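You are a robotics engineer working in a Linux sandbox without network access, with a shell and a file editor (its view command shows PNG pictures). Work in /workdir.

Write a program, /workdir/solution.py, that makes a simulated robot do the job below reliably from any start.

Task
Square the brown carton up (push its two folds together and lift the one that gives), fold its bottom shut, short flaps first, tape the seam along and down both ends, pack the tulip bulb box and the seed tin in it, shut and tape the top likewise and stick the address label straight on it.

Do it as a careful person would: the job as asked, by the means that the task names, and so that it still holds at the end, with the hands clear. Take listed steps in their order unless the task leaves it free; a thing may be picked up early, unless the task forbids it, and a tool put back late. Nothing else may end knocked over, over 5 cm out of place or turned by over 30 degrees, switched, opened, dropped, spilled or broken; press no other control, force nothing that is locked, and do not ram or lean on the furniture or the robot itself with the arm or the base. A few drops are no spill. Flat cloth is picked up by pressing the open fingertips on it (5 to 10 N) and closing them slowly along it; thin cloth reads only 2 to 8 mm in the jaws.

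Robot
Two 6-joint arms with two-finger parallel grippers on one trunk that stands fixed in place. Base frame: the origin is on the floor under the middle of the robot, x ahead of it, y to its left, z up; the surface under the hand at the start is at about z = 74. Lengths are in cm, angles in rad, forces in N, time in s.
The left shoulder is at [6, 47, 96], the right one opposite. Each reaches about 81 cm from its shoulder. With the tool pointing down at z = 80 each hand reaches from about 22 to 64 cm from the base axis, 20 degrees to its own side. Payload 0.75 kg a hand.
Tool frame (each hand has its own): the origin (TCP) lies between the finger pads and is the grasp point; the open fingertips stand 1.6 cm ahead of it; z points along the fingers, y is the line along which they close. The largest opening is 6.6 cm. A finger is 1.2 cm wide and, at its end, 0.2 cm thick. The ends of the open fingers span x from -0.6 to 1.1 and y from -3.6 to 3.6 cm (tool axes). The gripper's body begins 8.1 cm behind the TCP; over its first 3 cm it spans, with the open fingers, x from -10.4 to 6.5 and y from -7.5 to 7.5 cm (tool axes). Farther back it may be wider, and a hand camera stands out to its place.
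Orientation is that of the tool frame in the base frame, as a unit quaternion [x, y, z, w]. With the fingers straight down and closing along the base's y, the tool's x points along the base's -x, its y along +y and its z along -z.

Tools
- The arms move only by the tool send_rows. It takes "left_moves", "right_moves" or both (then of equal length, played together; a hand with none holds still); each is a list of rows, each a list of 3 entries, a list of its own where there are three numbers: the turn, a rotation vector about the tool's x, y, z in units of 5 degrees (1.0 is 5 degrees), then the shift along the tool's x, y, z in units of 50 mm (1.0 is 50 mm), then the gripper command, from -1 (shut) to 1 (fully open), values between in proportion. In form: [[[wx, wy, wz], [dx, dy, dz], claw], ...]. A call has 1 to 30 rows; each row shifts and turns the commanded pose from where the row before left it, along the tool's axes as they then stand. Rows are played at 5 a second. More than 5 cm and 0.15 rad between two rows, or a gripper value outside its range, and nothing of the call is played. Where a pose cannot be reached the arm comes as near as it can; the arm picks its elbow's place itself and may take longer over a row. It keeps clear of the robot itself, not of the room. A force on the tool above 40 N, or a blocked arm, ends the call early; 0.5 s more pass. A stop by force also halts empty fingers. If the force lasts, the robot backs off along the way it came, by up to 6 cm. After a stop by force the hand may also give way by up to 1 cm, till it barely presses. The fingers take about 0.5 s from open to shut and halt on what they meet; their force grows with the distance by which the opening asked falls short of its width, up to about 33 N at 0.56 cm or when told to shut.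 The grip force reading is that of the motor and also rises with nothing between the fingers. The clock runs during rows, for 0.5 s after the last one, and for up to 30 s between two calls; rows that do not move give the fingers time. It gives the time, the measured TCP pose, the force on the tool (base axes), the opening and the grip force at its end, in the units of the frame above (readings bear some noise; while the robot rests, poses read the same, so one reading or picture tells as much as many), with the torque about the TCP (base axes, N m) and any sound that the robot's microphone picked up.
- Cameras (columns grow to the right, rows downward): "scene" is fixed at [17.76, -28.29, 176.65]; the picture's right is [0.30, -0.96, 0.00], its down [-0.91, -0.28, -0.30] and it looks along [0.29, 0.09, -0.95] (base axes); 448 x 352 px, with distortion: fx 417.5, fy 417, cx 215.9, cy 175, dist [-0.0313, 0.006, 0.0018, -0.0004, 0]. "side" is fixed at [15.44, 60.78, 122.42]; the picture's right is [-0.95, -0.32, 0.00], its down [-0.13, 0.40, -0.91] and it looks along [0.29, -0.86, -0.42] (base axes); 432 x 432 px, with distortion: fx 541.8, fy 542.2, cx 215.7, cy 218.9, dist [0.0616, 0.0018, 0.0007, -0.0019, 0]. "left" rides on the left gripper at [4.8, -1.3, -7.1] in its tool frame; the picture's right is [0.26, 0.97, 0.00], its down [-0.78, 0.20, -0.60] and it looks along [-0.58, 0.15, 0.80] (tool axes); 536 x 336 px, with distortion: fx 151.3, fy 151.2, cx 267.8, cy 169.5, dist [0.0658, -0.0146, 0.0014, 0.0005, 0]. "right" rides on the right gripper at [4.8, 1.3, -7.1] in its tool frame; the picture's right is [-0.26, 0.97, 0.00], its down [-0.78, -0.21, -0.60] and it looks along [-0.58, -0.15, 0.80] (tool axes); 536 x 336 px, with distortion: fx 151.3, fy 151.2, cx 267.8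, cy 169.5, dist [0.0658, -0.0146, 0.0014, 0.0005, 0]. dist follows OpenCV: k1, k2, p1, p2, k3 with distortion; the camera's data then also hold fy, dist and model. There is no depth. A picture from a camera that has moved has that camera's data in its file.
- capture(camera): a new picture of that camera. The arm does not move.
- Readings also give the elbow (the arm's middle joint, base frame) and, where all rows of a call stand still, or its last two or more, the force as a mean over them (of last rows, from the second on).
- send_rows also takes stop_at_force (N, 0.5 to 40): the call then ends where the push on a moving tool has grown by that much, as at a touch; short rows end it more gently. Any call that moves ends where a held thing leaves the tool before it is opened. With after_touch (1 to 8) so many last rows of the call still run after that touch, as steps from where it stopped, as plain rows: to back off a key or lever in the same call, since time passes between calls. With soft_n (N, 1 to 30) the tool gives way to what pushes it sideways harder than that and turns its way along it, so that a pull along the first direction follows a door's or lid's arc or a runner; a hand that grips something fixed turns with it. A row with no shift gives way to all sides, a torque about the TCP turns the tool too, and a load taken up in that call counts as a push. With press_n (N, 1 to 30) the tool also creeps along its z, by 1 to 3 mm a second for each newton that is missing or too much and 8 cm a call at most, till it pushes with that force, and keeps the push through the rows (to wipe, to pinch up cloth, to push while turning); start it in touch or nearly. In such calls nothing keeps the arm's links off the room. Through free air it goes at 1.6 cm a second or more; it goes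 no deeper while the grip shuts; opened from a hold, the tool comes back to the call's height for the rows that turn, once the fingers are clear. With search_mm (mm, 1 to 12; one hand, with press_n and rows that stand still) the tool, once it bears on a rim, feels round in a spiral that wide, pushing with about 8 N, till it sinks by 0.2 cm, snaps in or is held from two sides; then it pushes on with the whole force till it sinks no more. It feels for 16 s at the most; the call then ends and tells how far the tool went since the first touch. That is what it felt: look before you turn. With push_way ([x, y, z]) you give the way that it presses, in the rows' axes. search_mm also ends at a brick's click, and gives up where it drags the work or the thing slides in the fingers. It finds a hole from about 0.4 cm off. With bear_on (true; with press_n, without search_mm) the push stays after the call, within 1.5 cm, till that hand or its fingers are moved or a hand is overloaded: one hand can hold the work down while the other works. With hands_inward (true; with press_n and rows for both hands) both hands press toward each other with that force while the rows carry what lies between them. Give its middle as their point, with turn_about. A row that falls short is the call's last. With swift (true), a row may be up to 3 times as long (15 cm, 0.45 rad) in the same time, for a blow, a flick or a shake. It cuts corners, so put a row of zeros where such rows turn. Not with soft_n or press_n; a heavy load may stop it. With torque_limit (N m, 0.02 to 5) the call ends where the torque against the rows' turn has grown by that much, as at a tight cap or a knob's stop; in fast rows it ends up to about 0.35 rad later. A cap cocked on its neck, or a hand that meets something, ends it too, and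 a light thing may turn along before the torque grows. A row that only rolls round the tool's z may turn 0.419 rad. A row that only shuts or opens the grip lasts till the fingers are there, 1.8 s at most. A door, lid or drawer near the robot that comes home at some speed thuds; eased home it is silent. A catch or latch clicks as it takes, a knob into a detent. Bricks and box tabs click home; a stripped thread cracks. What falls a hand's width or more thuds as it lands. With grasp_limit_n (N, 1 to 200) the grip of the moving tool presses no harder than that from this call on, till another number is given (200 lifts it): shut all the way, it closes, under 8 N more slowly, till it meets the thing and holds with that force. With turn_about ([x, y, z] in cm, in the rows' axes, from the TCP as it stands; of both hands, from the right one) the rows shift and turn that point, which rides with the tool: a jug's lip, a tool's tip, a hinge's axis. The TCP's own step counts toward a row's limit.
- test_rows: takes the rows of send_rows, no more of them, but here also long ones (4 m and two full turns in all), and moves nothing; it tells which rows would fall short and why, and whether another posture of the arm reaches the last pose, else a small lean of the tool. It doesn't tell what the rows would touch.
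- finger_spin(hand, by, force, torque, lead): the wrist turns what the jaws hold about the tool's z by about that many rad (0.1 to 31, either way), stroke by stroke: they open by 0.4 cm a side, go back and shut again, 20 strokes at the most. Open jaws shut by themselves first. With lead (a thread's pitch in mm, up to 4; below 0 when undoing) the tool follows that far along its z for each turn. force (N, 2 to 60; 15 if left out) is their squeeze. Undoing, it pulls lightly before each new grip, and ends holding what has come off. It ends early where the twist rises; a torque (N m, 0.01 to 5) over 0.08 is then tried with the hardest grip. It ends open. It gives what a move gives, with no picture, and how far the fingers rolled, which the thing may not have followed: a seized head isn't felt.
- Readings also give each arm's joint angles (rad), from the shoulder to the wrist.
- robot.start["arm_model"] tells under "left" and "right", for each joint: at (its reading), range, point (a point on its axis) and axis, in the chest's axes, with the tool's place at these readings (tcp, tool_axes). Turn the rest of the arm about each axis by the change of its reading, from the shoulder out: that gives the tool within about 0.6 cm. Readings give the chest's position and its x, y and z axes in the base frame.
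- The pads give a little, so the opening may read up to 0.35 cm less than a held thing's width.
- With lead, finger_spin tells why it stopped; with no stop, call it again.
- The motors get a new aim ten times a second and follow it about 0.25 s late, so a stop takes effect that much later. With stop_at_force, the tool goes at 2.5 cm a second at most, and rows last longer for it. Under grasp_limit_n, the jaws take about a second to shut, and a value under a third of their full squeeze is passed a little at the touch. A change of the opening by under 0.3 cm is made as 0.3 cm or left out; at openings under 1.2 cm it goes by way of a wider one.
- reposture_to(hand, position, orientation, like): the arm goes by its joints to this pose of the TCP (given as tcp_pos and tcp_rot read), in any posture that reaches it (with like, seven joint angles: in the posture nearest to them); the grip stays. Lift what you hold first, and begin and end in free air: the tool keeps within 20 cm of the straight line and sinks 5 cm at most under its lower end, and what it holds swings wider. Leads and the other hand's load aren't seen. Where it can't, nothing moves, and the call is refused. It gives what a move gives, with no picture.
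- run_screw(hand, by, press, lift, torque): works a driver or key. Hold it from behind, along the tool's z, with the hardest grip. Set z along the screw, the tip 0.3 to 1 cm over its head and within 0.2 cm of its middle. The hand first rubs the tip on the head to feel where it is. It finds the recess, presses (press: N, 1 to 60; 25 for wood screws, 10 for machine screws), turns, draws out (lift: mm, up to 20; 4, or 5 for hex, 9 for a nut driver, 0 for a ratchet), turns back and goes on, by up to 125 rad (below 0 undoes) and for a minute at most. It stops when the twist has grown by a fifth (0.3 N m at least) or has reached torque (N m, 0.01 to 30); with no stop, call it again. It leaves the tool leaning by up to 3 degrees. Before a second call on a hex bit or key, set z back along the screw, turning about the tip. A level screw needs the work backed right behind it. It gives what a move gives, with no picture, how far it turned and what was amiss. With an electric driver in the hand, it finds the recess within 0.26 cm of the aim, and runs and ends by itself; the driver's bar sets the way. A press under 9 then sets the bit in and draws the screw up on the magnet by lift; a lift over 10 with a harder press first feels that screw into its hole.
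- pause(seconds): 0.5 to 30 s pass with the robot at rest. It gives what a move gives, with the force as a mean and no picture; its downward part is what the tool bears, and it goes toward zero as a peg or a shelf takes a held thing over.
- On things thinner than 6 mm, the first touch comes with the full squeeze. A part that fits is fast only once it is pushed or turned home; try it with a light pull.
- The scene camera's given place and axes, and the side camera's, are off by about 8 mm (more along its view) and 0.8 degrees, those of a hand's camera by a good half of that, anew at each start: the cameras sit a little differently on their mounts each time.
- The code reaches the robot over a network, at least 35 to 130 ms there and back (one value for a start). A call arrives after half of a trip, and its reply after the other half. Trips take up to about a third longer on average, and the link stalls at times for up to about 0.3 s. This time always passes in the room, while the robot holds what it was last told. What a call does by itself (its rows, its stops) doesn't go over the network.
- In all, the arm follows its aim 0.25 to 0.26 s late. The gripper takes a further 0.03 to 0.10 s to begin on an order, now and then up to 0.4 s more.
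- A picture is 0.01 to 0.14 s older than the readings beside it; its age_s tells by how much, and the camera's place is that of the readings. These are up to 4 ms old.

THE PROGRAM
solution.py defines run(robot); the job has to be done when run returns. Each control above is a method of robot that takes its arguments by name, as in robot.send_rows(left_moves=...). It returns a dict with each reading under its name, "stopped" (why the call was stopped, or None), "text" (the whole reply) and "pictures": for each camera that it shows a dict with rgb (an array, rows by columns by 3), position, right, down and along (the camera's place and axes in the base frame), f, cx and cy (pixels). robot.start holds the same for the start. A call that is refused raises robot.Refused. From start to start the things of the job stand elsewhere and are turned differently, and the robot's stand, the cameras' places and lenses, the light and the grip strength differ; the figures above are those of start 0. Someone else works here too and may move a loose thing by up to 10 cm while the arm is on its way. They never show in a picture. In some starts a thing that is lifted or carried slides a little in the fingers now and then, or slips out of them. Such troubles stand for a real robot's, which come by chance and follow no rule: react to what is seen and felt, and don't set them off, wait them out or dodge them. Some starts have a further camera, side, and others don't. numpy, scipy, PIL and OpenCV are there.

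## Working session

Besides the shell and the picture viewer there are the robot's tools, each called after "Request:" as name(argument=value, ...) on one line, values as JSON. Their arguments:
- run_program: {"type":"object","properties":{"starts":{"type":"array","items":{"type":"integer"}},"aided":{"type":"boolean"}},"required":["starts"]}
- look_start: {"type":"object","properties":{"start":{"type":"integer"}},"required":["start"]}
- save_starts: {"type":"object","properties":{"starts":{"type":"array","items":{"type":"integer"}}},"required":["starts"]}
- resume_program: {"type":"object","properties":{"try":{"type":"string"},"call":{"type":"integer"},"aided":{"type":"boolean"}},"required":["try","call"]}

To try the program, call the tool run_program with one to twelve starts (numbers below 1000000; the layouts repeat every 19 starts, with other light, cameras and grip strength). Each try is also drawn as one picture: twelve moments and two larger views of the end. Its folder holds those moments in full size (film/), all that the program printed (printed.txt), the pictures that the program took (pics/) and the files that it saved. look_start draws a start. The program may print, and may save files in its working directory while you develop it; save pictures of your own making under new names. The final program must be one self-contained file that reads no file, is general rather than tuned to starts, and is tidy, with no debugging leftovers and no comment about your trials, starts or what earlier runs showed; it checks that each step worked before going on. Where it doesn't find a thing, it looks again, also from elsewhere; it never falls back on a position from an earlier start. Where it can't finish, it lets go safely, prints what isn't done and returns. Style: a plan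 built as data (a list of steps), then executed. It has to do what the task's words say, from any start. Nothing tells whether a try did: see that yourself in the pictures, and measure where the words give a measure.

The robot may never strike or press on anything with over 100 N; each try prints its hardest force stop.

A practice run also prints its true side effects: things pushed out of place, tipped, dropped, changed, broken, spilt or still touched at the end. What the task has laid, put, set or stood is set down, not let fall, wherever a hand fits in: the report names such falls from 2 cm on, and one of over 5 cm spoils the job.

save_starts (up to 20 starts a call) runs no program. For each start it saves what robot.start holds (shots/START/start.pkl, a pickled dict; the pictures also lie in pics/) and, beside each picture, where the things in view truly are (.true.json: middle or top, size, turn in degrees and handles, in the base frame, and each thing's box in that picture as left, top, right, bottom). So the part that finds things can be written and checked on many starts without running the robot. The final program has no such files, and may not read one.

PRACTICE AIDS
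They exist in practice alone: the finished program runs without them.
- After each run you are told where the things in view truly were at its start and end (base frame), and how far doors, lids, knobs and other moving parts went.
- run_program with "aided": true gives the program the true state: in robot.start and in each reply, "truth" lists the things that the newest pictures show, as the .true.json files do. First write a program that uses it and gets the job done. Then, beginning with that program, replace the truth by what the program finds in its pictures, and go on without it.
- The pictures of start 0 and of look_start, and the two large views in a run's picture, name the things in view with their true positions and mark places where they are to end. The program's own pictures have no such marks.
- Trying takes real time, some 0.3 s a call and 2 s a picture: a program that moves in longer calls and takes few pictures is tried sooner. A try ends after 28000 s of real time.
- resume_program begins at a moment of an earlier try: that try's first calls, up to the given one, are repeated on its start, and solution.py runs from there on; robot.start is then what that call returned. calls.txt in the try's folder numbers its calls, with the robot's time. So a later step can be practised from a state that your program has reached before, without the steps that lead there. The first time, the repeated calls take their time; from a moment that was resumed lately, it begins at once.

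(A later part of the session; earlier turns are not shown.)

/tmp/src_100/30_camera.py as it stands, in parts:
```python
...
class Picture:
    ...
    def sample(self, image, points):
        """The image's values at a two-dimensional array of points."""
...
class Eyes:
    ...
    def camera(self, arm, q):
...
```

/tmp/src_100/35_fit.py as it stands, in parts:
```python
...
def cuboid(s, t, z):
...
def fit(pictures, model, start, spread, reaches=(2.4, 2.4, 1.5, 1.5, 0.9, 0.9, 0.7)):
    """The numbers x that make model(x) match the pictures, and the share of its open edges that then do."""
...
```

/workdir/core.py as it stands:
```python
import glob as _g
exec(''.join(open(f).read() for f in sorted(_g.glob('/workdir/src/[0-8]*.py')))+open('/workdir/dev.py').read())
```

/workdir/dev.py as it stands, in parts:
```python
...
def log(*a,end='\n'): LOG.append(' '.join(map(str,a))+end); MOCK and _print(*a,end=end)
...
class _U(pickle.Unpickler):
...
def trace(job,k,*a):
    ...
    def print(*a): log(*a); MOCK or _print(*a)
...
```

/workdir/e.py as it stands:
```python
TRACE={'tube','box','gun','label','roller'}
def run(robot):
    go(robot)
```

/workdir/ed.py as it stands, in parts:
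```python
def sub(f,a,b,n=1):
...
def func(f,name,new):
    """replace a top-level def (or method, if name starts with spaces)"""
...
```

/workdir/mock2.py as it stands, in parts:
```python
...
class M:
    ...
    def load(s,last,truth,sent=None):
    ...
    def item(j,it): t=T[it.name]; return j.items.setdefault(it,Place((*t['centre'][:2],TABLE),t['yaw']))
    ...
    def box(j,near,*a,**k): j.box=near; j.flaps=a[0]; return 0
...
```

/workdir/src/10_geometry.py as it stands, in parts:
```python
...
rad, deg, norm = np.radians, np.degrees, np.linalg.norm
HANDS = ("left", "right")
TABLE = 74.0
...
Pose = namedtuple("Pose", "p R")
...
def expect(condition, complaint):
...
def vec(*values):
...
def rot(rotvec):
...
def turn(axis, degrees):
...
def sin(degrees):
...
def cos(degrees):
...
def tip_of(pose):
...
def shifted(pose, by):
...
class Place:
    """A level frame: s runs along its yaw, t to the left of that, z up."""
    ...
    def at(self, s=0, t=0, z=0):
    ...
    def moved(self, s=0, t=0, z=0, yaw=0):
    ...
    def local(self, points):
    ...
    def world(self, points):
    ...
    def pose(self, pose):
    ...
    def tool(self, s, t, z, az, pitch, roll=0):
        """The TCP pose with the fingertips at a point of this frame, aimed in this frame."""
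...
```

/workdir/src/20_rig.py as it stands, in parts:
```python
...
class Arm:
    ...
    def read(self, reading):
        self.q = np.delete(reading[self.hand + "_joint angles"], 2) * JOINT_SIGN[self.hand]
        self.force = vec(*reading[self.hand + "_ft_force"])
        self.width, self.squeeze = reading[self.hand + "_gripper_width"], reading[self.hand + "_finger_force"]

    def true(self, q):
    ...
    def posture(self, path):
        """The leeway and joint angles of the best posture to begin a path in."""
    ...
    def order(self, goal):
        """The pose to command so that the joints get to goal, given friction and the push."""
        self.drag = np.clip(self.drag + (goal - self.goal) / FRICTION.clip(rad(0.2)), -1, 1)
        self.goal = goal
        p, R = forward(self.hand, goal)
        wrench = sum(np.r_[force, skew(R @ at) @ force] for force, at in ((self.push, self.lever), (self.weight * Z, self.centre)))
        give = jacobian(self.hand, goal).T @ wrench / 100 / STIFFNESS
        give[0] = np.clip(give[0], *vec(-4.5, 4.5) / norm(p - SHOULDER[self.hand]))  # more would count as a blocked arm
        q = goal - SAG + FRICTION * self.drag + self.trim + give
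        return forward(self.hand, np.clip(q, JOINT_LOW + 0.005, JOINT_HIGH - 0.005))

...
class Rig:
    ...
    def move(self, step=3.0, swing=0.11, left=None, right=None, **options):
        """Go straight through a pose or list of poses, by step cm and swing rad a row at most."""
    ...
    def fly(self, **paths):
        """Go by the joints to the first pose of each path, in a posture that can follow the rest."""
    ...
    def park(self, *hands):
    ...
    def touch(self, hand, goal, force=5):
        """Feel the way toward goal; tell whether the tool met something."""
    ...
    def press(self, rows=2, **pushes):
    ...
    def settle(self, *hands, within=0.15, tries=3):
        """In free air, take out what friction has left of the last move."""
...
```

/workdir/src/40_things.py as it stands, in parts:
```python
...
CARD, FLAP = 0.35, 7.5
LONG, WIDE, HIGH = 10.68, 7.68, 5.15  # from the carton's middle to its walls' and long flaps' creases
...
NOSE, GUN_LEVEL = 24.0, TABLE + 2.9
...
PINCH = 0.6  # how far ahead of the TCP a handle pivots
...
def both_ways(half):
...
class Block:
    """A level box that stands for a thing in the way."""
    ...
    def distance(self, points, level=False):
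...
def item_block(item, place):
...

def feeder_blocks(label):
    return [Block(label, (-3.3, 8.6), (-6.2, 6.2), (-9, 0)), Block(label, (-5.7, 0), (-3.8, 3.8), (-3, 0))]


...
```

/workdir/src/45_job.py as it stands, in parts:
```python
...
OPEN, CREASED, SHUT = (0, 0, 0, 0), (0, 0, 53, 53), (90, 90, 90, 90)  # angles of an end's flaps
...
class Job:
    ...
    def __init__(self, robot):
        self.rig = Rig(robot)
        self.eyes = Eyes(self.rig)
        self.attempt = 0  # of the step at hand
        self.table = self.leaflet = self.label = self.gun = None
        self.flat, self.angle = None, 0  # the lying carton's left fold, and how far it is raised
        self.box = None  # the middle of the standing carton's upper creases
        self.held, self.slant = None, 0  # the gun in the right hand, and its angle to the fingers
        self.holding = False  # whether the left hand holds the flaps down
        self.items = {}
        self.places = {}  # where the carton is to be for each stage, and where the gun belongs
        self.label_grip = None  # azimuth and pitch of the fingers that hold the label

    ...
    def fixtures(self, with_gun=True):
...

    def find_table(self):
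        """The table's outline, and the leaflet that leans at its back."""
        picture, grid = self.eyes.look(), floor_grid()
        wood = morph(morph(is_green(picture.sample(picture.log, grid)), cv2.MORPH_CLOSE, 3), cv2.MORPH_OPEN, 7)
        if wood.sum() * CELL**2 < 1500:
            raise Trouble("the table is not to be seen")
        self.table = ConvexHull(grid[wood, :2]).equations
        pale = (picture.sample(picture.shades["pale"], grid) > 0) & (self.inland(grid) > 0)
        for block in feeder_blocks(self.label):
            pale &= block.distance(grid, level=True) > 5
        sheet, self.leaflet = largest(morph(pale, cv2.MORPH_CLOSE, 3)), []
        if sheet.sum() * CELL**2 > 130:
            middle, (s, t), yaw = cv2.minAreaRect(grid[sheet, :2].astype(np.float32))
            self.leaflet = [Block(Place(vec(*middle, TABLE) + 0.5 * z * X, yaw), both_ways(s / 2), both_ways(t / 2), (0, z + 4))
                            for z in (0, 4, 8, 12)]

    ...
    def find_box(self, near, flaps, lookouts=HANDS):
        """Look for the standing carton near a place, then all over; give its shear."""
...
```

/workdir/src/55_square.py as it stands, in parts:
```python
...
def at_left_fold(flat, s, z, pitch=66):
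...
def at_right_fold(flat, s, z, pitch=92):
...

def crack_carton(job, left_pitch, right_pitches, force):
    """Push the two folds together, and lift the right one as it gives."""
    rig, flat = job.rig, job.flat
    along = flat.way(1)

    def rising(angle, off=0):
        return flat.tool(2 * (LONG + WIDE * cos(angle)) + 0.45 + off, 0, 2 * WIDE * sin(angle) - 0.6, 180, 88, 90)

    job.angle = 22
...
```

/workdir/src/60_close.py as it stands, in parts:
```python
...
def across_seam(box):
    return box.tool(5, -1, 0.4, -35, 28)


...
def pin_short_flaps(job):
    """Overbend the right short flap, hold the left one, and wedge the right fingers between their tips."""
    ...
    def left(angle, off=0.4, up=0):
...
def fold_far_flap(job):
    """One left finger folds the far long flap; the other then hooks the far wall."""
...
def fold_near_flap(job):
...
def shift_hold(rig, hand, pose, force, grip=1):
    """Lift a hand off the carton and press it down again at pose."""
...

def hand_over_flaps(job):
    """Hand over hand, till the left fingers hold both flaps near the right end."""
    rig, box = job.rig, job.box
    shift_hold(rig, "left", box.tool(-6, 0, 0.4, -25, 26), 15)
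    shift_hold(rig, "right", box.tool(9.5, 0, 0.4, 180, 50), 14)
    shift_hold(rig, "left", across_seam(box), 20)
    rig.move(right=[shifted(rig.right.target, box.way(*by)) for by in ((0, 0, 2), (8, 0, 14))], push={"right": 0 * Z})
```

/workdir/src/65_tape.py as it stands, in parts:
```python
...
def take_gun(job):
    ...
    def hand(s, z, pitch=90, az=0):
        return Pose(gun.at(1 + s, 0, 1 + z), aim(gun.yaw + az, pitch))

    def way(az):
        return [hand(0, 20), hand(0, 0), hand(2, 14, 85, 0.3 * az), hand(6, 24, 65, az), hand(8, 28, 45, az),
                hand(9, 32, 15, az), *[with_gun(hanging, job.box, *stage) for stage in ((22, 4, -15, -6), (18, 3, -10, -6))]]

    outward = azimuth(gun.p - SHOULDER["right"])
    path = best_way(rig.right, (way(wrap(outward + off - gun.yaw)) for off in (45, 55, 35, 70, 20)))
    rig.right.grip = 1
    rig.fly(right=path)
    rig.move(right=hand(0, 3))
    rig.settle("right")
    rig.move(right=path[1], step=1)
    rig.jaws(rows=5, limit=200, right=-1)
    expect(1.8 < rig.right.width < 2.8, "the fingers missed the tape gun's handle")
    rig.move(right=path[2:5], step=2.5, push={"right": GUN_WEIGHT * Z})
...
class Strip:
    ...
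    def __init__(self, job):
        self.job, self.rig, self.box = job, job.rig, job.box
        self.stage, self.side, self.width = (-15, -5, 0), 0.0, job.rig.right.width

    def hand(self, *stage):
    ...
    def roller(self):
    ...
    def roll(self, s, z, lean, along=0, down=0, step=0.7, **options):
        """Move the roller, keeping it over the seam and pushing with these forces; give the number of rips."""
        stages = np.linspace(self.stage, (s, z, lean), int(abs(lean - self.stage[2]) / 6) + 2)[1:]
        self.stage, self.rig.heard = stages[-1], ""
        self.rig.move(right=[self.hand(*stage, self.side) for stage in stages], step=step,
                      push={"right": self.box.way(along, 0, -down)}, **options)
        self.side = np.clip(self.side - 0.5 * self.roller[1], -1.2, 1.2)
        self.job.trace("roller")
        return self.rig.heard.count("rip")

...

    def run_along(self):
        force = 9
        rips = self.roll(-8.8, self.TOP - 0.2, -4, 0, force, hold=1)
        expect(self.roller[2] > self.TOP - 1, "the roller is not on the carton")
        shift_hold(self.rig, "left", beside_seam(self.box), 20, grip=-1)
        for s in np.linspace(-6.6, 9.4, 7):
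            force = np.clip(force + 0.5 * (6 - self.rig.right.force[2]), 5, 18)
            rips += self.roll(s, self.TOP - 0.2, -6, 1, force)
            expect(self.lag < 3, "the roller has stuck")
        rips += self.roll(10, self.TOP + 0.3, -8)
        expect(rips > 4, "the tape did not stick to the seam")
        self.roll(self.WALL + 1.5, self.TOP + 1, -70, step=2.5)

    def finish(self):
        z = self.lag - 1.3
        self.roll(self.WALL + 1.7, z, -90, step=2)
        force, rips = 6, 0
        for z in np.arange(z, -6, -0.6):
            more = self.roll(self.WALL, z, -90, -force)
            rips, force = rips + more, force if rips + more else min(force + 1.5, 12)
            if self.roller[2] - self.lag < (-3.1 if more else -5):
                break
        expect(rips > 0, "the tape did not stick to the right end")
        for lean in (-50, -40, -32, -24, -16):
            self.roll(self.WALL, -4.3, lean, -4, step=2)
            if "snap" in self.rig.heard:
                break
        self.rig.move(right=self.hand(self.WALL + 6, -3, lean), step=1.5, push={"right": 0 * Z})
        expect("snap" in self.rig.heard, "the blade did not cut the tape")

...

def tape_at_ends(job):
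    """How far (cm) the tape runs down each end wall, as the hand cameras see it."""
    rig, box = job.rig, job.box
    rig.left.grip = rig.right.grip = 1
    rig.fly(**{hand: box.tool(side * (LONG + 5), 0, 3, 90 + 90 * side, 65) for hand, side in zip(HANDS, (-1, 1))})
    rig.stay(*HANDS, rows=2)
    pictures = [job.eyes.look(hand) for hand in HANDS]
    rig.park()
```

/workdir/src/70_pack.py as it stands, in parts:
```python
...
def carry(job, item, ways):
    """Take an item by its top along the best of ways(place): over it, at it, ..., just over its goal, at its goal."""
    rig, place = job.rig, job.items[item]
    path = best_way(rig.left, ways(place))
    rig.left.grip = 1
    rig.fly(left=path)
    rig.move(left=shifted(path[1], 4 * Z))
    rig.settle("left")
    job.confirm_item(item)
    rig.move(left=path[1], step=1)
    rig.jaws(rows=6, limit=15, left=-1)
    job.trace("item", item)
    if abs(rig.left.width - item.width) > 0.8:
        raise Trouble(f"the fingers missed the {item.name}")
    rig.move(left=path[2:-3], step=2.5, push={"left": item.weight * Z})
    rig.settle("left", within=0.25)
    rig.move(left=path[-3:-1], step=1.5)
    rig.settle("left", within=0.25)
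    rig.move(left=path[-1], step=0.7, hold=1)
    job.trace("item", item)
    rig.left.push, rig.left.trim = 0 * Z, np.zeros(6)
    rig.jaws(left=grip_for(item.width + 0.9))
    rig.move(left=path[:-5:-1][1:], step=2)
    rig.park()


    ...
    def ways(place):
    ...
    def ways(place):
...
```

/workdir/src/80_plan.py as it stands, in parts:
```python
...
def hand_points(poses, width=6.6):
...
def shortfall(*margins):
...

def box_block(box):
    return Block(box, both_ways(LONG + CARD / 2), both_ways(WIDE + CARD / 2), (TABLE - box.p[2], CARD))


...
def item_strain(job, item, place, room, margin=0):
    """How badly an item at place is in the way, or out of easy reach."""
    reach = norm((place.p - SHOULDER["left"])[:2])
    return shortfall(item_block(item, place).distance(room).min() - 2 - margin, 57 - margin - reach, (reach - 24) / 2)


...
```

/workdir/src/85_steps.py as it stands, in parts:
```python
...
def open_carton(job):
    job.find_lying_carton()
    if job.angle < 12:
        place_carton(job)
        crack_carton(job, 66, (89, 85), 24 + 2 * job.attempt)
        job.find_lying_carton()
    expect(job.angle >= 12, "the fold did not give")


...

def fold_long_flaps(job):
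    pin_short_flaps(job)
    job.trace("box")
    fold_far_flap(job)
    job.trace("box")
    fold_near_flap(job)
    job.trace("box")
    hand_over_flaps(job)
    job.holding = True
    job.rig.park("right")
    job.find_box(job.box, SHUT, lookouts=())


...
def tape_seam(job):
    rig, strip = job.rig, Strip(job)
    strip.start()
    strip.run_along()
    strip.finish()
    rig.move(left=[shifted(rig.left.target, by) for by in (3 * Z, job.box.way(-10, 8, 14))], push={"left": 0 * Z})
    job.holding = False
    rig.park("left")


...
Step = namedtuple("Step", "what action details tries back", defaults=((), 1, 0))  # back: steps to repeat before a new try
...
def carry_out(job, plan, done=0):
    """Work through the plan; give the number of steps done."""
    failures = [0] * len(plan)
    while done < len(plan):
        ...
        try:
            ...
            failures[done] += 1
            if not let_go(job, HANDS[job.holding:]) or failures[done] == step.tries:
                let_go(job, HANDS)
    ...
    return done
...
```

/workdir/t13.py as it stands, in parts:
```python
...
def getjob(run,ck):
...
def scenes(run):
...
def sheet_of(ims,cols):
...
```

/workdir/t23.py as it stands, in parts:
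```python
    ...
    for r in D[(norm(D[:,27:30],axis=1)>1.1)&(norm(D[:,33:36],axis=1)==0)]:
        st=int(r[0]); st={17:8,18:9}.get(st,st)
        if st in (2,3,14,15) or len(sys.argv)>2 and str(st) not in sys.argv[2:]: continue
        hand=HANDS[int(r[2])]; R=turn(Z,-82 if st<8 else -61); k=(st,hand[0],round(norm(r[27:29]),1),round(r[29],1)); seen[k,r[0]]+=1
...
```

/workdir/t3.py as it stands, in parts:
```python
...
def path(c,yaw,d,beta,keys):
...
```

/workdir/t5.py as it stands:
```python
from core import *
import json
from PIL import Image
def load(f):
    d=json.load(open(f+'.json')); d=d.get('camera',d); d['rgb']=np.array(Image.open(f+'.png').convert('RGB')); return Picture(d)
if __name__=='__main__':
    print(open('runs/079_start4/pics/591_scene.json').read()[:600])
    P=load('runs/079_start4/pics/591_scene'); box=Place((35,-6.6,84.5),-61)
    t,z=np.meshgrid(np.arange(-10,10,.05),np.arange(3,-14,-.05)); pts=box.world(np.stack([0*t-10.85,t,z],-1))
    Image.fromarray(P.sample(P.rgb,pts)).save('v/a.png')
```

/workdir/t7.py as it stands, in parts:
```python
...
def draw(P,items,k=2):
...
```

View /workdir/v/a.png

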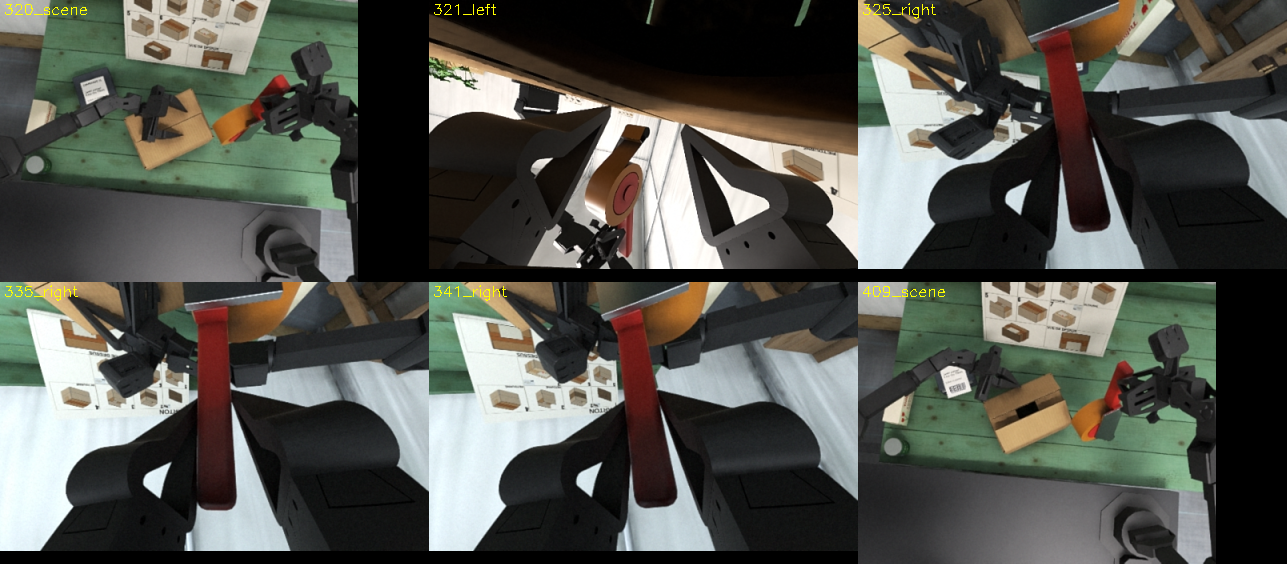

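```bash
cd /workdir && head -5 lay3.py && cat > t29.py <<'E'
from t13 import *
import re
def swung(held,angle,*shift):
    R=turn(Y,angle); return Pose(R@(held.p-PINCH*Z)+PINCH*Z+vec(shift[0],0,shift[1]),R@held.R)
handle=cuboid((-6,6),(-1.2,1.2),(-1.7,1.7))
ims=[]
for run in sys.argv[1:]:
    j=getjob(run,11); L=open(f'runs/{run}/log.txt').read().split('## 11')[1].split('## ')[0]
    rows=[[vec(*map(float,g.split())) for g in re.findall(r'\[([-0-9. ]+)\]',l)] for l in L.split('\n') if 'lean' in l]
    F=sorted(glob.glob(f'runs/{run}/pics/*.png')); F=[f for f in F if 'right' in f and int(f.split('/')[-1].split('_')[0])>200]
    arm=j.rig.right; tool=arm.true(arm.q); cam=j.eyes.camera(arm,arm.q); out=[]
    for k,(f,r) in enumerate(zip(F,rows)):
        if k not in (0,7,8,11,14,17,19): continue
        P=load(f[:-4]); P.p,P.R=tool.R.T@(cam.p-tool.p),tool.R.T@cam.R; P.covered=False; P.ground=lambda px,z:np.full((len(px),3),99.)
        if k==0:
            mod=lambda x:[('red',(handle@rot(rad(x[3:])).T+x[:3])@j.held.R.T+j.held.p)]
            x0,m=fit([P],mod,np.zeros(6),(.6,.6,.6,3,3,3),(1.2,1.2,.8,.5,.3,.3)); seen=mod(x0)[0][1]; d0=r[3][1]-r[1][1]; print(run,x0.round(1),round(m,2)); ims.append(draw(P,[mod(x0)],1))
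        mod=lambda x:[('red',(seen-PINCH*Z)@(turn(Y,x[0])@rot(rad(vec(x[3],0,x[4])))).T+PINCH*Z+vec(x[1],x[5],x[2]))]
        x,m=fit([P],mod,np.zeros(6),(8,.1,.1,1,1,.1),(1.2,1.2,.8,.5,.3,.3))
        out.append(f"{r[3][1]-r[1][1]-d0:+.1f}/{-x[0]*0.41:+.1f}")
    print('   ',' '.join(out),x.round(1),round(m,2)); ims.append(draw(P,[mod(x)],1))
sheet_of(ims[:4],2)
E
python3 t29.py 101_start6 101_start3 101_start14 100_start8 100_start9 100_start10 100_start6 2>&1 | tail -20
```

```text
from core import *
import pickle,json
def layout(n):
    s=pickle.load(open(f'shots/{n}/start.pkl','rb')); T={}
    import glob
101_start6 [-0.1 -0.5  0.9  1.1  0.6 -0.5] 0.86
    +0.0/-0.7 +1.3/+1.1 +1.4/+1.3 +2.0/+1.6 +2.2/+2.3 +2.5/+2.3 [-5.6 -0.   0.  -0.5  0.2 -0.1] 0.74
101_start3 [ 0.   0.2  0.3 -0.8  0.2 -1.4] 0.76
    +0.0/+0.1 +0.0/-1.5 -0.2/-1.6 -0.4/-1.6 -0.4/-1.7 -0.2/-1.6 [ 3.8  0.   0.  -0.3  0.  -0.1] 0.7
101_start14 [-0.1 -0.  -0.  -1.   0.8 -0.8] 0.78
    +0.0/-0.1 +0.9/+0.9 +0.8/+1.0 +0.7/+0.7 +0.7/+0.5 +0.7/+0.9 +0.1/-0.3 [ 0.7  0.   0.  -0.3  0.2  0. ] 0.72
100_start8 [ 0.6 -0.1  0.4 -0.5  1.4 -1.3] 0.75
    +0.0/-0.7 +0.3/-0.9 +0.3/-1.0 +0.8/+0.2 +1.1/-0.3 +1.3/-1.2 +1.9/-1.6 [ 3.9 -0.   0.   0.5  0.1  0.1] 0.66
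100_start9 [-0.1 -0.   0.4 -0.4 -0.8 -2.1] 0.74
    +0.0/+0.3 -0.5/-1.7 -0.3/-2.1 -0.3/-1.3 +0.2/-1.2 -0.7/-2.8 -3.4/-5.8 [14.1  0.   0.   0.4 -0.8  0. ] 0.41
100_start10 [ 0.8  0.   0.3 -1.   0.5 -1.7] 0.79
    +0.0/+0.6 [-1.4 -0.   0.   0.9 -0.3 -0. ] 0.66
100_start6 [ 0.1 -0.2  0.2 -1.  -1.  -2. ] 0.74
    +0.0/+0.2 +0.1/-2.7 +0.0/-2.4 +0.3/-1.8 +0.4/-1.7 -2.8/-6.8 -5.1/+0.1 [-0.2  0.  -0.   0.1 -0.1  0. ] 0.14
```

View /workdir/v/a.png

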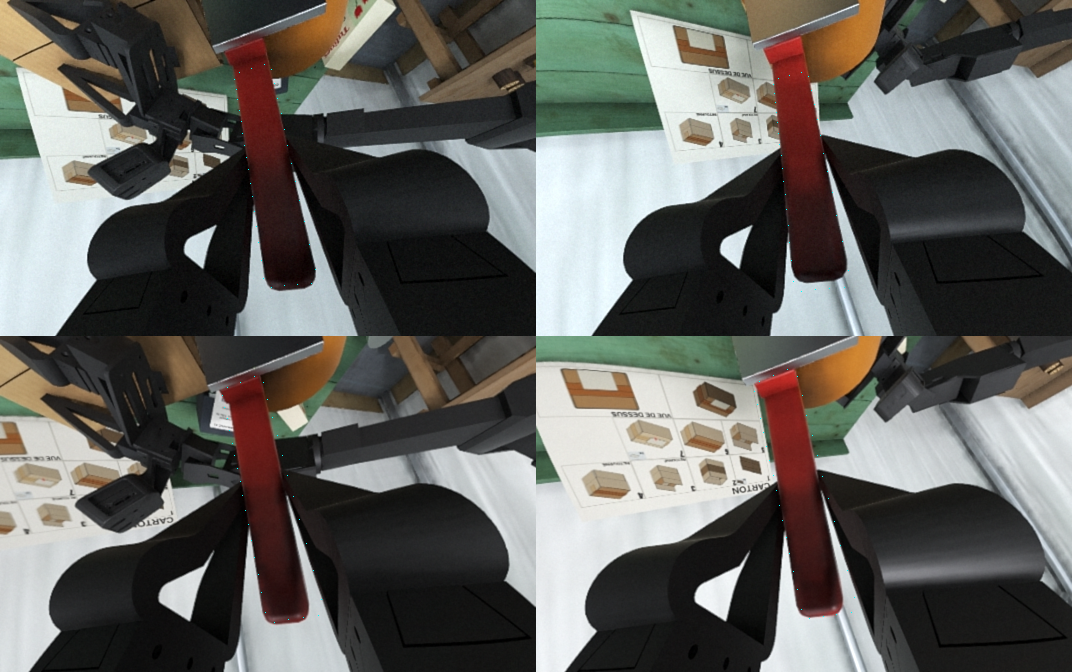

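```bash
cd /workdir && cat > /tmp/p1.py <<'E'
import sys; sys.path.insert(0,'/workdir')
from ed import *
sub('20','*vec(-4.5, 4.5) /','*vec(-5.3, 5.3) /')
sub('20','''        self.force = vec(*reading[self.hand + "_ft_force"])
''','''        self.force, self.moment = vec(*reading[self.hand + "_ft_force"]), 100 * vec(*reading[self.hand + "_moment"])
''')
func('55','crack_carton','''
def crack_carton(job, force):
    """Push the two folds together, and lift the right one as it gives."""
    rig, flat = job.rig, job.flat

    def rising(angle, off=0):
        return flat.tool(2 * (LONG + WIDE * cos(angle)) + 0.25 + off, 0, 2 * WIDE * sin(angle) - 0.6, 180, 87, 90)

    def squeeze(push):
        return {"left": flat.way(0.8 * push, 0, -5 - 0.22 * push), "right": flat.way(-push)}

    def span():
        return norm(tip_of(rig.right.pose) - tip_of(rig.left.pose))

    def rise(angles, push):
        rig.move(left=[at_left_fold(flat, -0.3, left_z, np.interp(a, (35, 65), (66, 58))) for a in angles],
                 right=[rising(a) for a in angles], step=1, push=squeeze(push))
        job.trace("hands")

    job.angle = 22
    rig.left.grip = rig.right.grip = -1
    rig.fly(left=[at_left_fold(flat, *stage) for stage in ((-2, 10, 62), (-1, 0), (-1, 0, 58))],
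            right=[at_right_fold(flat, 1, 12), at_right_fold(flat, 1, 0), rising(70)])
    rig.move(left=at_left_fold(flat, -1, 3), right=at_right_fold(flat, 1, 3))
    rig.settle(*HANDS)
    rig.move(left=at_left_fold(flat, -1, 1.2), right=at_right_fold(flat, 1, 1.2), step=0.4)
    rig.touch("left", at_left_fold(flat, -1, -1.5), 7)
    rig.press(left=-11 * Z)
    rig.touch("right", at_right_fold(flat, 1, -1.5), 7)
    (s, _, left_z), (_, _, right_z) = flat.local(tip_of(rig.left.target)), flat.local(tip_of(rig.right.pose))
    flat = flat.moved(s + 0.3)
    rig.move(right=at_right_fold(flat, -0.3, right_z + 0.2, 89), step=0.3)
    rig.press(rows=6, **squeeze(force))
    job.trace("hands")
    opened = span() - 0.9
    rig.move(right=at_right_fold(flat, -0.6, 2.1, 89), step=0.4)
    rig.move(right=at_right_fold(flat, -0.6, 2.1, 85), swing=0.02, hold=2)
    rise(range(15, 36, 5), 12)
    if span() > opened:
        rig.press(rows=6, **squeeze(force))
        rise([35], 12)
    if span() < opened:
        rise(range(40, 71, 5), 6)
        back = [rising(55), rising(40), rising(35, 3)]
    else:
        back = [rising(20), rising(8), rising(8, 3)]
    rig.move(right=[*back, shifted(back[-1], 8 * Z)], step=1.5, push={"right": 0 * Z})
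    rig.press(left=0 * Z)
    rig.move(left=[at_left_fold(flat, -1.8, 1, 58), at_left_fold(flat, -2.5, 10, 60)], step=1.5)
    rig.park()
''')
sub('85','crack_carton(job, 66, (89, 85), 24 + 2 * job.attempt)','crack_carton(job, 31 + 2 * job.attempt)')

# ---- strip
sub('65','''        self.stage, self.side, self.width = (-15, -5, 0), 0.0, job.rig.right.width
''','''        self.stage, self.width = (-15, -5, 0), job.rig.right.width
        self.line = self.side = 0.0  # where the seam has been felt to be, and how far the arm has to aim off it
''')
sub('65','self.hand(*stage, self.side) for stage in stages]','self.hand(*stage, self.line + self.side) for stage in stages]')
sub('65','self.side - 0.5 * self.roller[1], -1.2','self.side + 0.5 * (self.line - self.roller[1]), -1.2')
func('65','    start','''
    def stick(self, stage, onward, off, along=0, down=0):
        """Roll on to a stage; where nothing rips, roll a little onward, then lift off and feel for the seam to either side."""
        if self.roll(*stage, along, down):
            return
        stage, middle = vec(*stage) + (*onward, 0), self.line
        for by in (-1.9, 1.9, -3.6, 3.6, None):
            if self.roll(*stage, 1.3 * along, 1.3 * down, hold=1):
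                return
            expect(by and "snap" not in self.rig.heard, "the tape does not stick")
            for self.line in (self.line, middle + by):
                self.roll(*stage + (*off, 0))

    def start(self):
        arm = self.rig.right
        self.rig.move(step=2.5, right=[self.hand(*stage) for stage in (*self.APPROACH, (-15.5, -2, 0, -2), self.stage)])
        for self.line in (0, -1.8, 1.8):
            self.roll(-14, -5, -2, step=1.5)
            self.rig.settle("right", within=0.2)
            self.roll(-self.WALL - 0.5, -5, -2)
            bite, rips, free = 2.2, 0, arm.moment  # the gun gives way in the pinch
            for z in (-5, -4.5, -3.7, -2.6, -1.2):
                rips += self.roll(bite - self.WALL, z, 1, 5, hold=int(not rips))
                force = abs((arm.moment - free) @ arm.pose.R[:, 2]) / arm.lever[0]
                bite += np.clip(0.5 * (5 - force), 0, 0.8) * (not rips)
            rips += self.roll(0.8 - self.WALL, -0.3, -2, 2)
            if rips:
                break
            self.roll(-14, -1, -2)
        expect(rips > 1, "the tape did not stick to the left end")
        for s in (0.6 - self.WALL, -9):
            self.roll(s, self.TOP + 0.6, -4)
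''')
func('65','    run_along','''
    def run_along(self):
        """The left hand makes way only once the tape has taken on both flaps."""
        force = 9
        self.roll(-9.4, self.TOP - 0.2, -4, 0, force, hold=1)
        expect(self.roller[2] > self.TOP - 1.2, "the roller is not on the carton")
        for s in np.linspace(-7.1, 6.7, 6):
            self.stick((s, self.TOP - 0.2, -6), (0.6, 0), (0, 1.2), 1, force)
            expect(self.lag < 3, "the roller has stuck")
            force = np.clip(force + 0.5 * (6 - self.rig.right.force[2]), 5, 16)
            if self.job.holding == across_seam:
                hold_carton(self.job, beside_seam, grip=-1)
        self.roll(9.4, self.TOP - 0.2, -6, 1, force)
        self.roll(10, self.TOP + 0.3, -8)
        self.roll(self.WALL + 1.5, self.TOP + 1, -70, step=2.5)
''')
func('65','    finish','''
    def finish(self):
        z = self.lag - 1.3
        self.roll(self.WALL + 1.7, z, -90, step=2)
        self.stick((self.WALL, z, -90), (-0.4, -0.5), (1.8, 0), -6)
        for z in np.arange(self.stage[1] - 0.6, -6, -0.6):
            ripped = self.roll(self.stage[0], z, -90, -7)
            if self.roller[2] - self.lag < (-3.1 if ripped else -5):
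                break
        for lean in (-50, -40, -32, -24, -16):
            self.roll(self.WALL, -4.3, lean, -4, step=2)
            if "snap" in self.rig.heard:
                break
        self.rig.move(right=self.hand(self.WALL + 6, -3, lean), step=1.5, push={"right": 0 * Z})
        expect("snap" in self.rig.heard, "the blade did not cut the tape")
''')
func('65','tape_at_ends','')
s=open('/workdir/src/65_tape.py').read().rstrip('\n')+'\n'; open('/workdir/src/65_tape.py','w').write(s)
sub('85','    tape_at_ends(job)\n','')
sub('60','box.tool(5, -1, 0.4, -35, 28)','box.tool(6.6, -1, 0.4, -35, 28)')
sub('60','''    shift_hold(rig, "right", box.tool(9.5, 0, 0.4, 180, 50), 14)
    shift_hold(rig, "left", across_seam(box), 20)
''','''    shift_hold(rig, "right", box.tool(9.7, 0.6, 0.4, 180, 50), 14)
    hold_carton(job, across_seam)
''')
sub('60','''def hand_over_flaps(job):''','''def hold_carton(job, hold, grip=1):
    job.holding = hold
    shift_hold(job.rig, "left", hold(job.box), 20, grip)


def hand_over_flaps(job):''')
sub('45','self.holding = False  # whether the left hand holds the flaps down','self.holding = None  # how the left hand holds the flaps down')
func('85','fold_long_flaps','''
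def fold_first_long_flap(job):
    pin_short_flaps(job)
    job.trace("box")
    fold_far_flap(job)
    job.trace("box")


def fold_second_long_flap(job):
    if job.holding != across_seam:
        job.holding = None
        fold_near_flap(job)
        job.trace("box")
        hand_over_flaps(job)
        job.rig.park("right")
    job.find_box(job.box, SHUT, lookouts=())
''')
sub('85','    job.holding = False\n','    job.holding = None\n')
sub('85','HANDS[job.holding:]','HANDS[bool(job.holding):]')
for end in ('bottom','top'):
    sub('85',f'''    Step("fold the {end}'s long flaps", fold_long_flaps, tries=3, back=1),''',f'''    Step("fold the {end}'s far long flap", fold_first_long_flap, tries=3, back=1),
    Step("fold the {end}'s near long flap", fold_second_long_flap, tries=2, back=2),''')
    sub('85',f'''Step("tape the {end}", tape_seam, tries=2, back=1)''',f'''Step("tape the {end}", tape_seam, tries=3, back=2)''')

# ---- room for the hand at the items
func('70','best_way','''
def best_way(arm, ways, onward=False, clear=lambda way: 9):
    """Of several paths, the first that keeps well off the joint limits and is clear, or else the best; onward: from where the arm is."""
    rated = []
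    for way in ways:
        leeway = arm.leeway(arm.goal, [arm.target, *way]) if onward else arm.posture(way)[0]
        rated.append((min(leeway, 0.12 * (clear(way) - 1)), way))
        if rated[-1][0] > 0.12:
            break
    return max(rated, key=lambda r: r[0])[1]
''')
sub('70','''    path = best_way(rig.left, ways(place))
''','''    path = best_way(rig.left, ways(place), clear=lambda way: job.clearance([way[0], way[1], way[-1]][:2 + (not job.box)], item))
    job.trace("az", job.clearance(path[:2], item))
''')
sub('45','''    def find_table(self):''','''    def clearance(self, poses, aim_at=None):
        """The gap between an open hand at these poses and all things but the one that it aims at."""
        blocks = self.fixtures(aim_at is not self.gun)
        blocks += [item_block(item, place) for item, place in self.items.items() if item is not aim_at]
        blocks += [box_block(self.box, FLAP * (self.flaps != SHUT))] if self.box else []
        return min(block.distance(hand_points(poses)).min() for block in blocks)

    def find_table(self):''')
sub('45','''        self.box = None  # the middle of the standing carton's upper creases
''','''        self.box, self.flaps = None, OPEN  # the middle of the standing carton's upper creases, and the flaps there
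''')
func('80','box_block','')
sub('40','''def feeder_blocks(label):''','''def box_block(box, flaps=0):
    return Block(box, both_ways(LONG + CARD / 2), both_ways(WIDE + CARD / 2), (TABLE - box.p[2], CARD + flaps))


def feeder_blocks(label):''')
sub('80','''    return shortfall(item_block(item, place).distance(room).min() - 2 - margin, 57''','''    beside = box_block(job.places["packing"]).distance(place.world(cuboid(0, both_ways(4 * item.oblong), 0)), level=True).min()
    return shortfall(item_block(item, place).distance(room).min() - 2 - margin, beside - 6.5 - margin, 57''')
E
python3 /tmp/p1.py && sed -i 's/st={17:8,18:9}/st={18:8,19:9,20:10}/; s/(2,3,14,15)/(2,3,15,16)/; s/st==13/st==14/' t23.py && cat mock2.py | head -120; cat ma.sh
```

```text
import sys,pickle,json,numpy as np,os,io,contextlib,traceback,glob,time
os.environ['MOCK']='1'
ns={'__name__':'sol'}; exec(compile(open('solution.py').read(),'solution.py','exec'),ns); globals().update({k:v for k,v in ns.items() if not k.startswith('__')})
from scipy.spatial import cKDTree
def blk(x,y,z): return np.stack(np.meshgrid(*[np.linspace(a,b,int((b-a)/1.5)+2) for a,b in (x,y,z)]),-1).reshape(-1,3)
BODY=np.vstack([blk((-1.3,1.3),(-7.5,7.5),(-9.8,-7.5)),blk((-10.6,-2),(-2.3,2.3),(-14,-10)),blk((2,5.3),(-2,2),(-9.3,-7.2)),blk((6.4,6.5),(-2,2),(-8.4,-8.3)),blk((-2.5,2.5),(-3,3),(-22,-10))])
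def cloud(h,q,w):
    P,J=chain(h,q); f=np.array([[x*(0.6+0.28*min(d,7)),y*(w/2+k*(0.2+0.33*min(d,6))),1.6-d] for d in range(10) for x in (-1,0,1) for y in (-1,1) for k in (0,1)])
    arm=[p+d for p in np.linspace(J[2][0],J[4][0],12) for d in 2.5*np.vstack([np.eye(3),-np.eye(3)])]
    return np.vstack([np.vstack([BODY,f])@P.R.T+P.p,arm])
def where(): return [f.name+':'+str(f.lineno) for f in traceback.extract_stack() if f.filename=='solution.py' and f.lineno>L0 and f.lineno<L1][-1:]
src=open('solution.py').read().split('\n'); L0=[i for i,l in enumerate(src) if 'squaring the carton' in l][0]; L1=[i for i,l in enumerate(src) if 'development harness' in l][0]
class M:
    class Refused(Exception): pass
    job=None; step=0
    def __init__(s,a):
        s.start=pickle.load(open(f'shots/{a}/start.pkl','rb')); T={}
        for f in sorted(glob.glob(f'shots/{a}/pics/*.true.json')): T.update({t['name']:t for t in json.load(open(f))['things']})
        s.load(s.start,T); s.n=0; s.near={}; s.m=9; s.rows=0; s.T=T
    def load(s,last,truth,sent=None):
        s.l=dict(last); s.l.pop('pictures',0); s.l.pop('truth',0); s.l.update(stopped=None,text='',right_finger_force=float(os.environ.get('G',32))); s.truth=list(truth.values()); s.start['truth']=s.truth
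        s.q={h:np.delete(s.l[h+'_joint angles'],2)*JOINT_SIGN[h] for h in HANDS}; s.p=sent or {h:forward(h,s.q[h]) for h in HANDS}
    def warn(s,what,d):
        w=where(); k=f"{s.step}.{w[0].split(':')[0] if w else ''} {what}"; s.near[k]=round(min(float(d),s.near.get(k,9)),2 if 'room' in what else 1)
    def send_rows(s,**k):
        for i in range(max(len(k.get(h+'_moves',[])) for h in HANDS)):
          C={}
          for h in HANDS:
            for w,d,g in k.get(h+'_moves',[])[i:i+1]:
                assert norm(d)<=1.0001 and norm(w)*rad(5)<=0.1501 and abs(g)<=1,(w,d,g)
                p,R=s.p[h]; s.p[h]=Pose(p+R@np.array(d)*5,R@rot(np.array(w)*rad(5))); q=inverse(h,s.p[h],s.q[h]); s.rows+=1
                if np.abs(q-s.q[h]).max()>0.45: s.warn(h[0]+' jump room',-np.abs(q-s.q[h]).max())
                s.q[h]=q
                if room(q)<0.02: s.warn(h[0]+' room'+str(np.argmin(np.r_[np.minimum(q-JOINT_LOW,JOINT_HIGH-q),abs(q[4])-0.1])),room(q))
                s.l[h+'_gripper_width']=min(max(3.3*(g+1),s.floor(h)),4.4 if 'pin_short' in (where() or [''])[0] else 9)
                j=s.job
                if j and j.label and j.gun and j.leaflet is not None:
                    C[h]=c=cloud(h,s.q[h],s.l[h+'_gripper_width']); c[:,2]+=max(0,74-c[:,2].min()); B={'stand':[STAND],'leaflet':j.leaflet}; w=(where() or [''])[0].split(':')[0]
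                    if h=='right' and j.rig.right.lever.any(): g=np.vstack([drum(12.4,2.5,(-2.5,2.5),5.5),drum(23.45,-3.27,(-2.6,2.6),1.25)]); c=np.vstack([c,(g@j.held.R.T+j.held.p)@s.p[h].R.T+s.p[h].p])
                    if w!='take_label': B['feeder']=feeder_blocks(j.label)
                    else: B['feeder']=feeder_blocks(j.label)[:1]; B['box']=[Block(j.box,both_ways(LONG+0.2),both_ways(WIDE+0.2),(-11,0.3))]
                    if w not in('take_gun','return_gun') and j.held is None: B['gun']=gun_blocks(j.gun)
                    if w!='carry': B.update({it.name[:3]:[item_block(it,p)] for it,p in j.items.items() if p.p[2]==TABLE})
                    for n,bs in B.items():
                        d=min([b.distance(c).min() for b in bs]+[9])
                        if d<(0.7 if w!='take_label' or n!='feeder' else -0.2):
                            s.warn(h[0]+' '+n,d)
                            if os.environ.get('D'): i=np.argmin(np.min([b.distance(c) for b in bs],0)); print(s.step,h,n,round(d,1),c[i].round(1),((c[i]-s.p[h].p)@s.p[h].R).round(1),s.p[h].p.round(1),file=sys.stderr)
            s.l[h+'_joint angles']=list(np.insert(s.q[h]*JOINT_SIGN[h],2,0))
          if norm(s.p['left'].p-s.p['right'].p)<30:
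            A,B=[C[h] if h in C else cloud(h,s.q[h],s.l[h+'_gripper_width']) for h in HANDS]; d=cKDTree(A).query(B,distance_upper_bound=3)[0].min()
            if d<1.0: s.warn('hands',d)
        for h in HANDS: s.l[h+'_joint angles']=list(np.insert(s.q[h]*JOINT_SIGN[h],2,0))
        s.n+=1; return dict(s.l,text='heard: rip, snap' if 'roll' in (where() or [''])[0] else '')
    def floor(s,h):
        w=[f.name for f in traceback.extract_stack()]; return 5.3 if 'carry' in w else 2.2 if h=='right' and ('take_gun' in w or 'tape_seam' in w or 'return_gun' in w) else 0
    def reposture_to(s,hand,position,orientation,like):
        s.p[hand]=Pose(np.array(position),Rotation.from_quat(orientation).as_matrix()); s.q[hand]=np.delete(like,2)*JOINT_SIGN[hand]; return s.send_rows()
    def capture(s,camera): return {'pictures':s.start['pictures'],'truth':s.truth}
    def pause(s,seconds): return dict(s.l)
if not os.environ.get('FF'): ns['STIFFNESS']=STIFFNESS*1e3; ns['SAG']=0*SAG; ns['FRICTION']=0*FRICTION
def ideal(m):
    T=m.T; J=ns['Job']
    def lying(j):
        if j.flat is None:
            n='brown carton left wall' if 'brown carton left wall' in T else 'brown carton back wall'; t=T[n]; yaw=azimuth(vec(*t['axis']))+90
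            j.flat=Place(vec(*t['centre'][:2],TABLE)-(7.68 if 'left' in n else 26)*heading(yaw),wrap(yaw)); j.angle=2
    def item(j,it): t=T[it.name]; return j.items.setdefault(it,Place((*t['centre'][:2],TABLE),t['yaw']))
    def label(j): l=T['address label']; j.label=Place(l['centre'],l['yaw']+90)
    G=json.load(open('guns.json'))
    def gun(j): g=G[str(A)]; j.gun=Place((*g[:2],GUN_LEVEL),g[2])
    J.find_lying_carton=lying; J.find_item=item; J.find_label=label; J.find_gun=gun; J.confirm_item=lambda j,it:0; J.find_gun_in_hand=lambda j:0
    def box(j,near,*a,**k): j.box=near; j.flaps=a[0]; return 0
    J.find_box=box; ns['PLAN'][0]=ns['PLAN'][0]._replace(action=lambda j:j.rig.park())
    if os.path.exists('mock_extra.py'): exec(open('mock_extra.py').read(),{**globals(),'J':J})
for A in sys.argv[1:]:
    m=M(A); ideal(m); o=io.StringIO(); t0=time.time()
    try:
        with contextlib.redirect_stdout(o): ns['run'](m)
        print(A,'calls',m.n,'rows',m.rows,f'{time.time()-t0:.0f}s',m.near,*[l for l in o.getvalue().split('\n') if l.startswith(('Trouble','GAVE'))or os.environ.get('P') and l.startswith(('   places','   az','   pinch'))],sep=' ')
    except Exception as e:
        print(A,o.getvalue()[-300:]); print(''.join(traceback.format_exception(e)[2:])[-900:])
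    if os.environ.get('V'): print(o.getvalue())
#!/bin/bash
export OMP_NUM_THREADS=1 OPENBLAS_NUM_THREADS=1
python3 mock2.py 0 1 2 3 4 5 6 7 8 9 > /tmp/m1.txt 2>&1 &
python3 mock2.py 10 11 12 13 14 15 16 17 18 > /tmp/m2.txt 2>&1; wait; cat /tmp/m1.txt /tmp/m2.txt | sed "s/'//g; s/leaflet \[.*\]))\]//; s/calls //; s/rows //"
```

```bash
cd /workdir && cat > t30.py <<'E'
from t13 import *
S={P.name[:3]:P for P in scenes('101_start6')}; ims=[]
for n,pl_,z in (('426',Place((38.7,-52.4,GUN_LEVEL),-39.5),2.8),('394',Place((24.9,-41,GUN_LEVEL),164),2),('379',Place((29.6,-56.8,GUN_LEVEL),0),2)):
    P=S[n]; s,t=np.meshgrid(np.arange(-10,28,1/12),np.arange(12,-12,-1/12)); im=Image.fromarray(P.sample(P.rgb,pl_.world(np.stack([s,t,0*s+z],-1)))); d=ImageDraw.Draw(im)
    for a in range(-10,28,5):
        for b in range(-10,11,5): x,y=(a+10)*12,(12-b)*12; d.ellipse((x-1,y-1,x+1,y+1),fill=(0,0,255) if a or b else (255,255,0))
    ims.append(im)
ims.append(Image.open('runs/101_start6/pics/397_right.png').resize(ims[0].size))
sheet_of(ims,2)
E
python3 mk.py e.py >/dev/null; cat src/[0-8]*.py > core.py; python3 t30.py
```

```text
Traceback (most recent call last):
  File "/workdir/t30.py", line 2, in <module>
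    S={P.name[:3]:P for P in scenes('101_start6')}; ims=[]
                             ~~~~~~^^^^^^^^^^^^^^
  File "/workdir/t13.py", line 10, in scenes
    j=getjob(run,1); out=[]
  File "/workdir/t13.py", line 8, in getjob
    return U(io.BytesIO(zlib.decompress(open(f'runs/{run}/ck_{ck}.bin','rb').read()))).load()
           ~~~~~~~~~~~~~~~~~~~~~~~~~~~~~~~~~~~~~~~~~~~~~~~~~~~~~~~~~~~~~~~~~~~~~~~~~~~~~~~~^^
  File "/workdir/t13.py", line 7, in persistent_load
    def persistent_load(s,n): return globals()[n]
                                     ~~~~~~~~~^^^
KeyError: 'Proxy'
```

View /workdir/v/a.png

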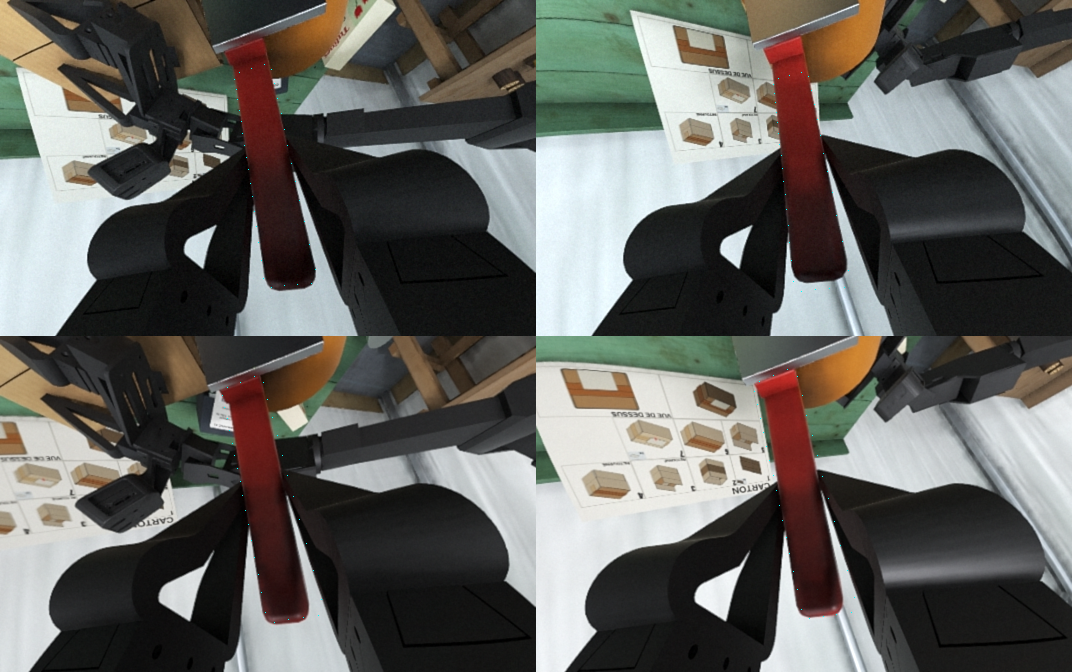

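```bash
cd /workdir && cat > core.py <<'E'
import glob as _g
exec(''.join(open(f).read() for f in sorted(_g.glob('/workdir/src/[0-8]*.py')))+open('/workdir/dev.py').read())
E
python3 t30.py
```

```text
(no output)
```

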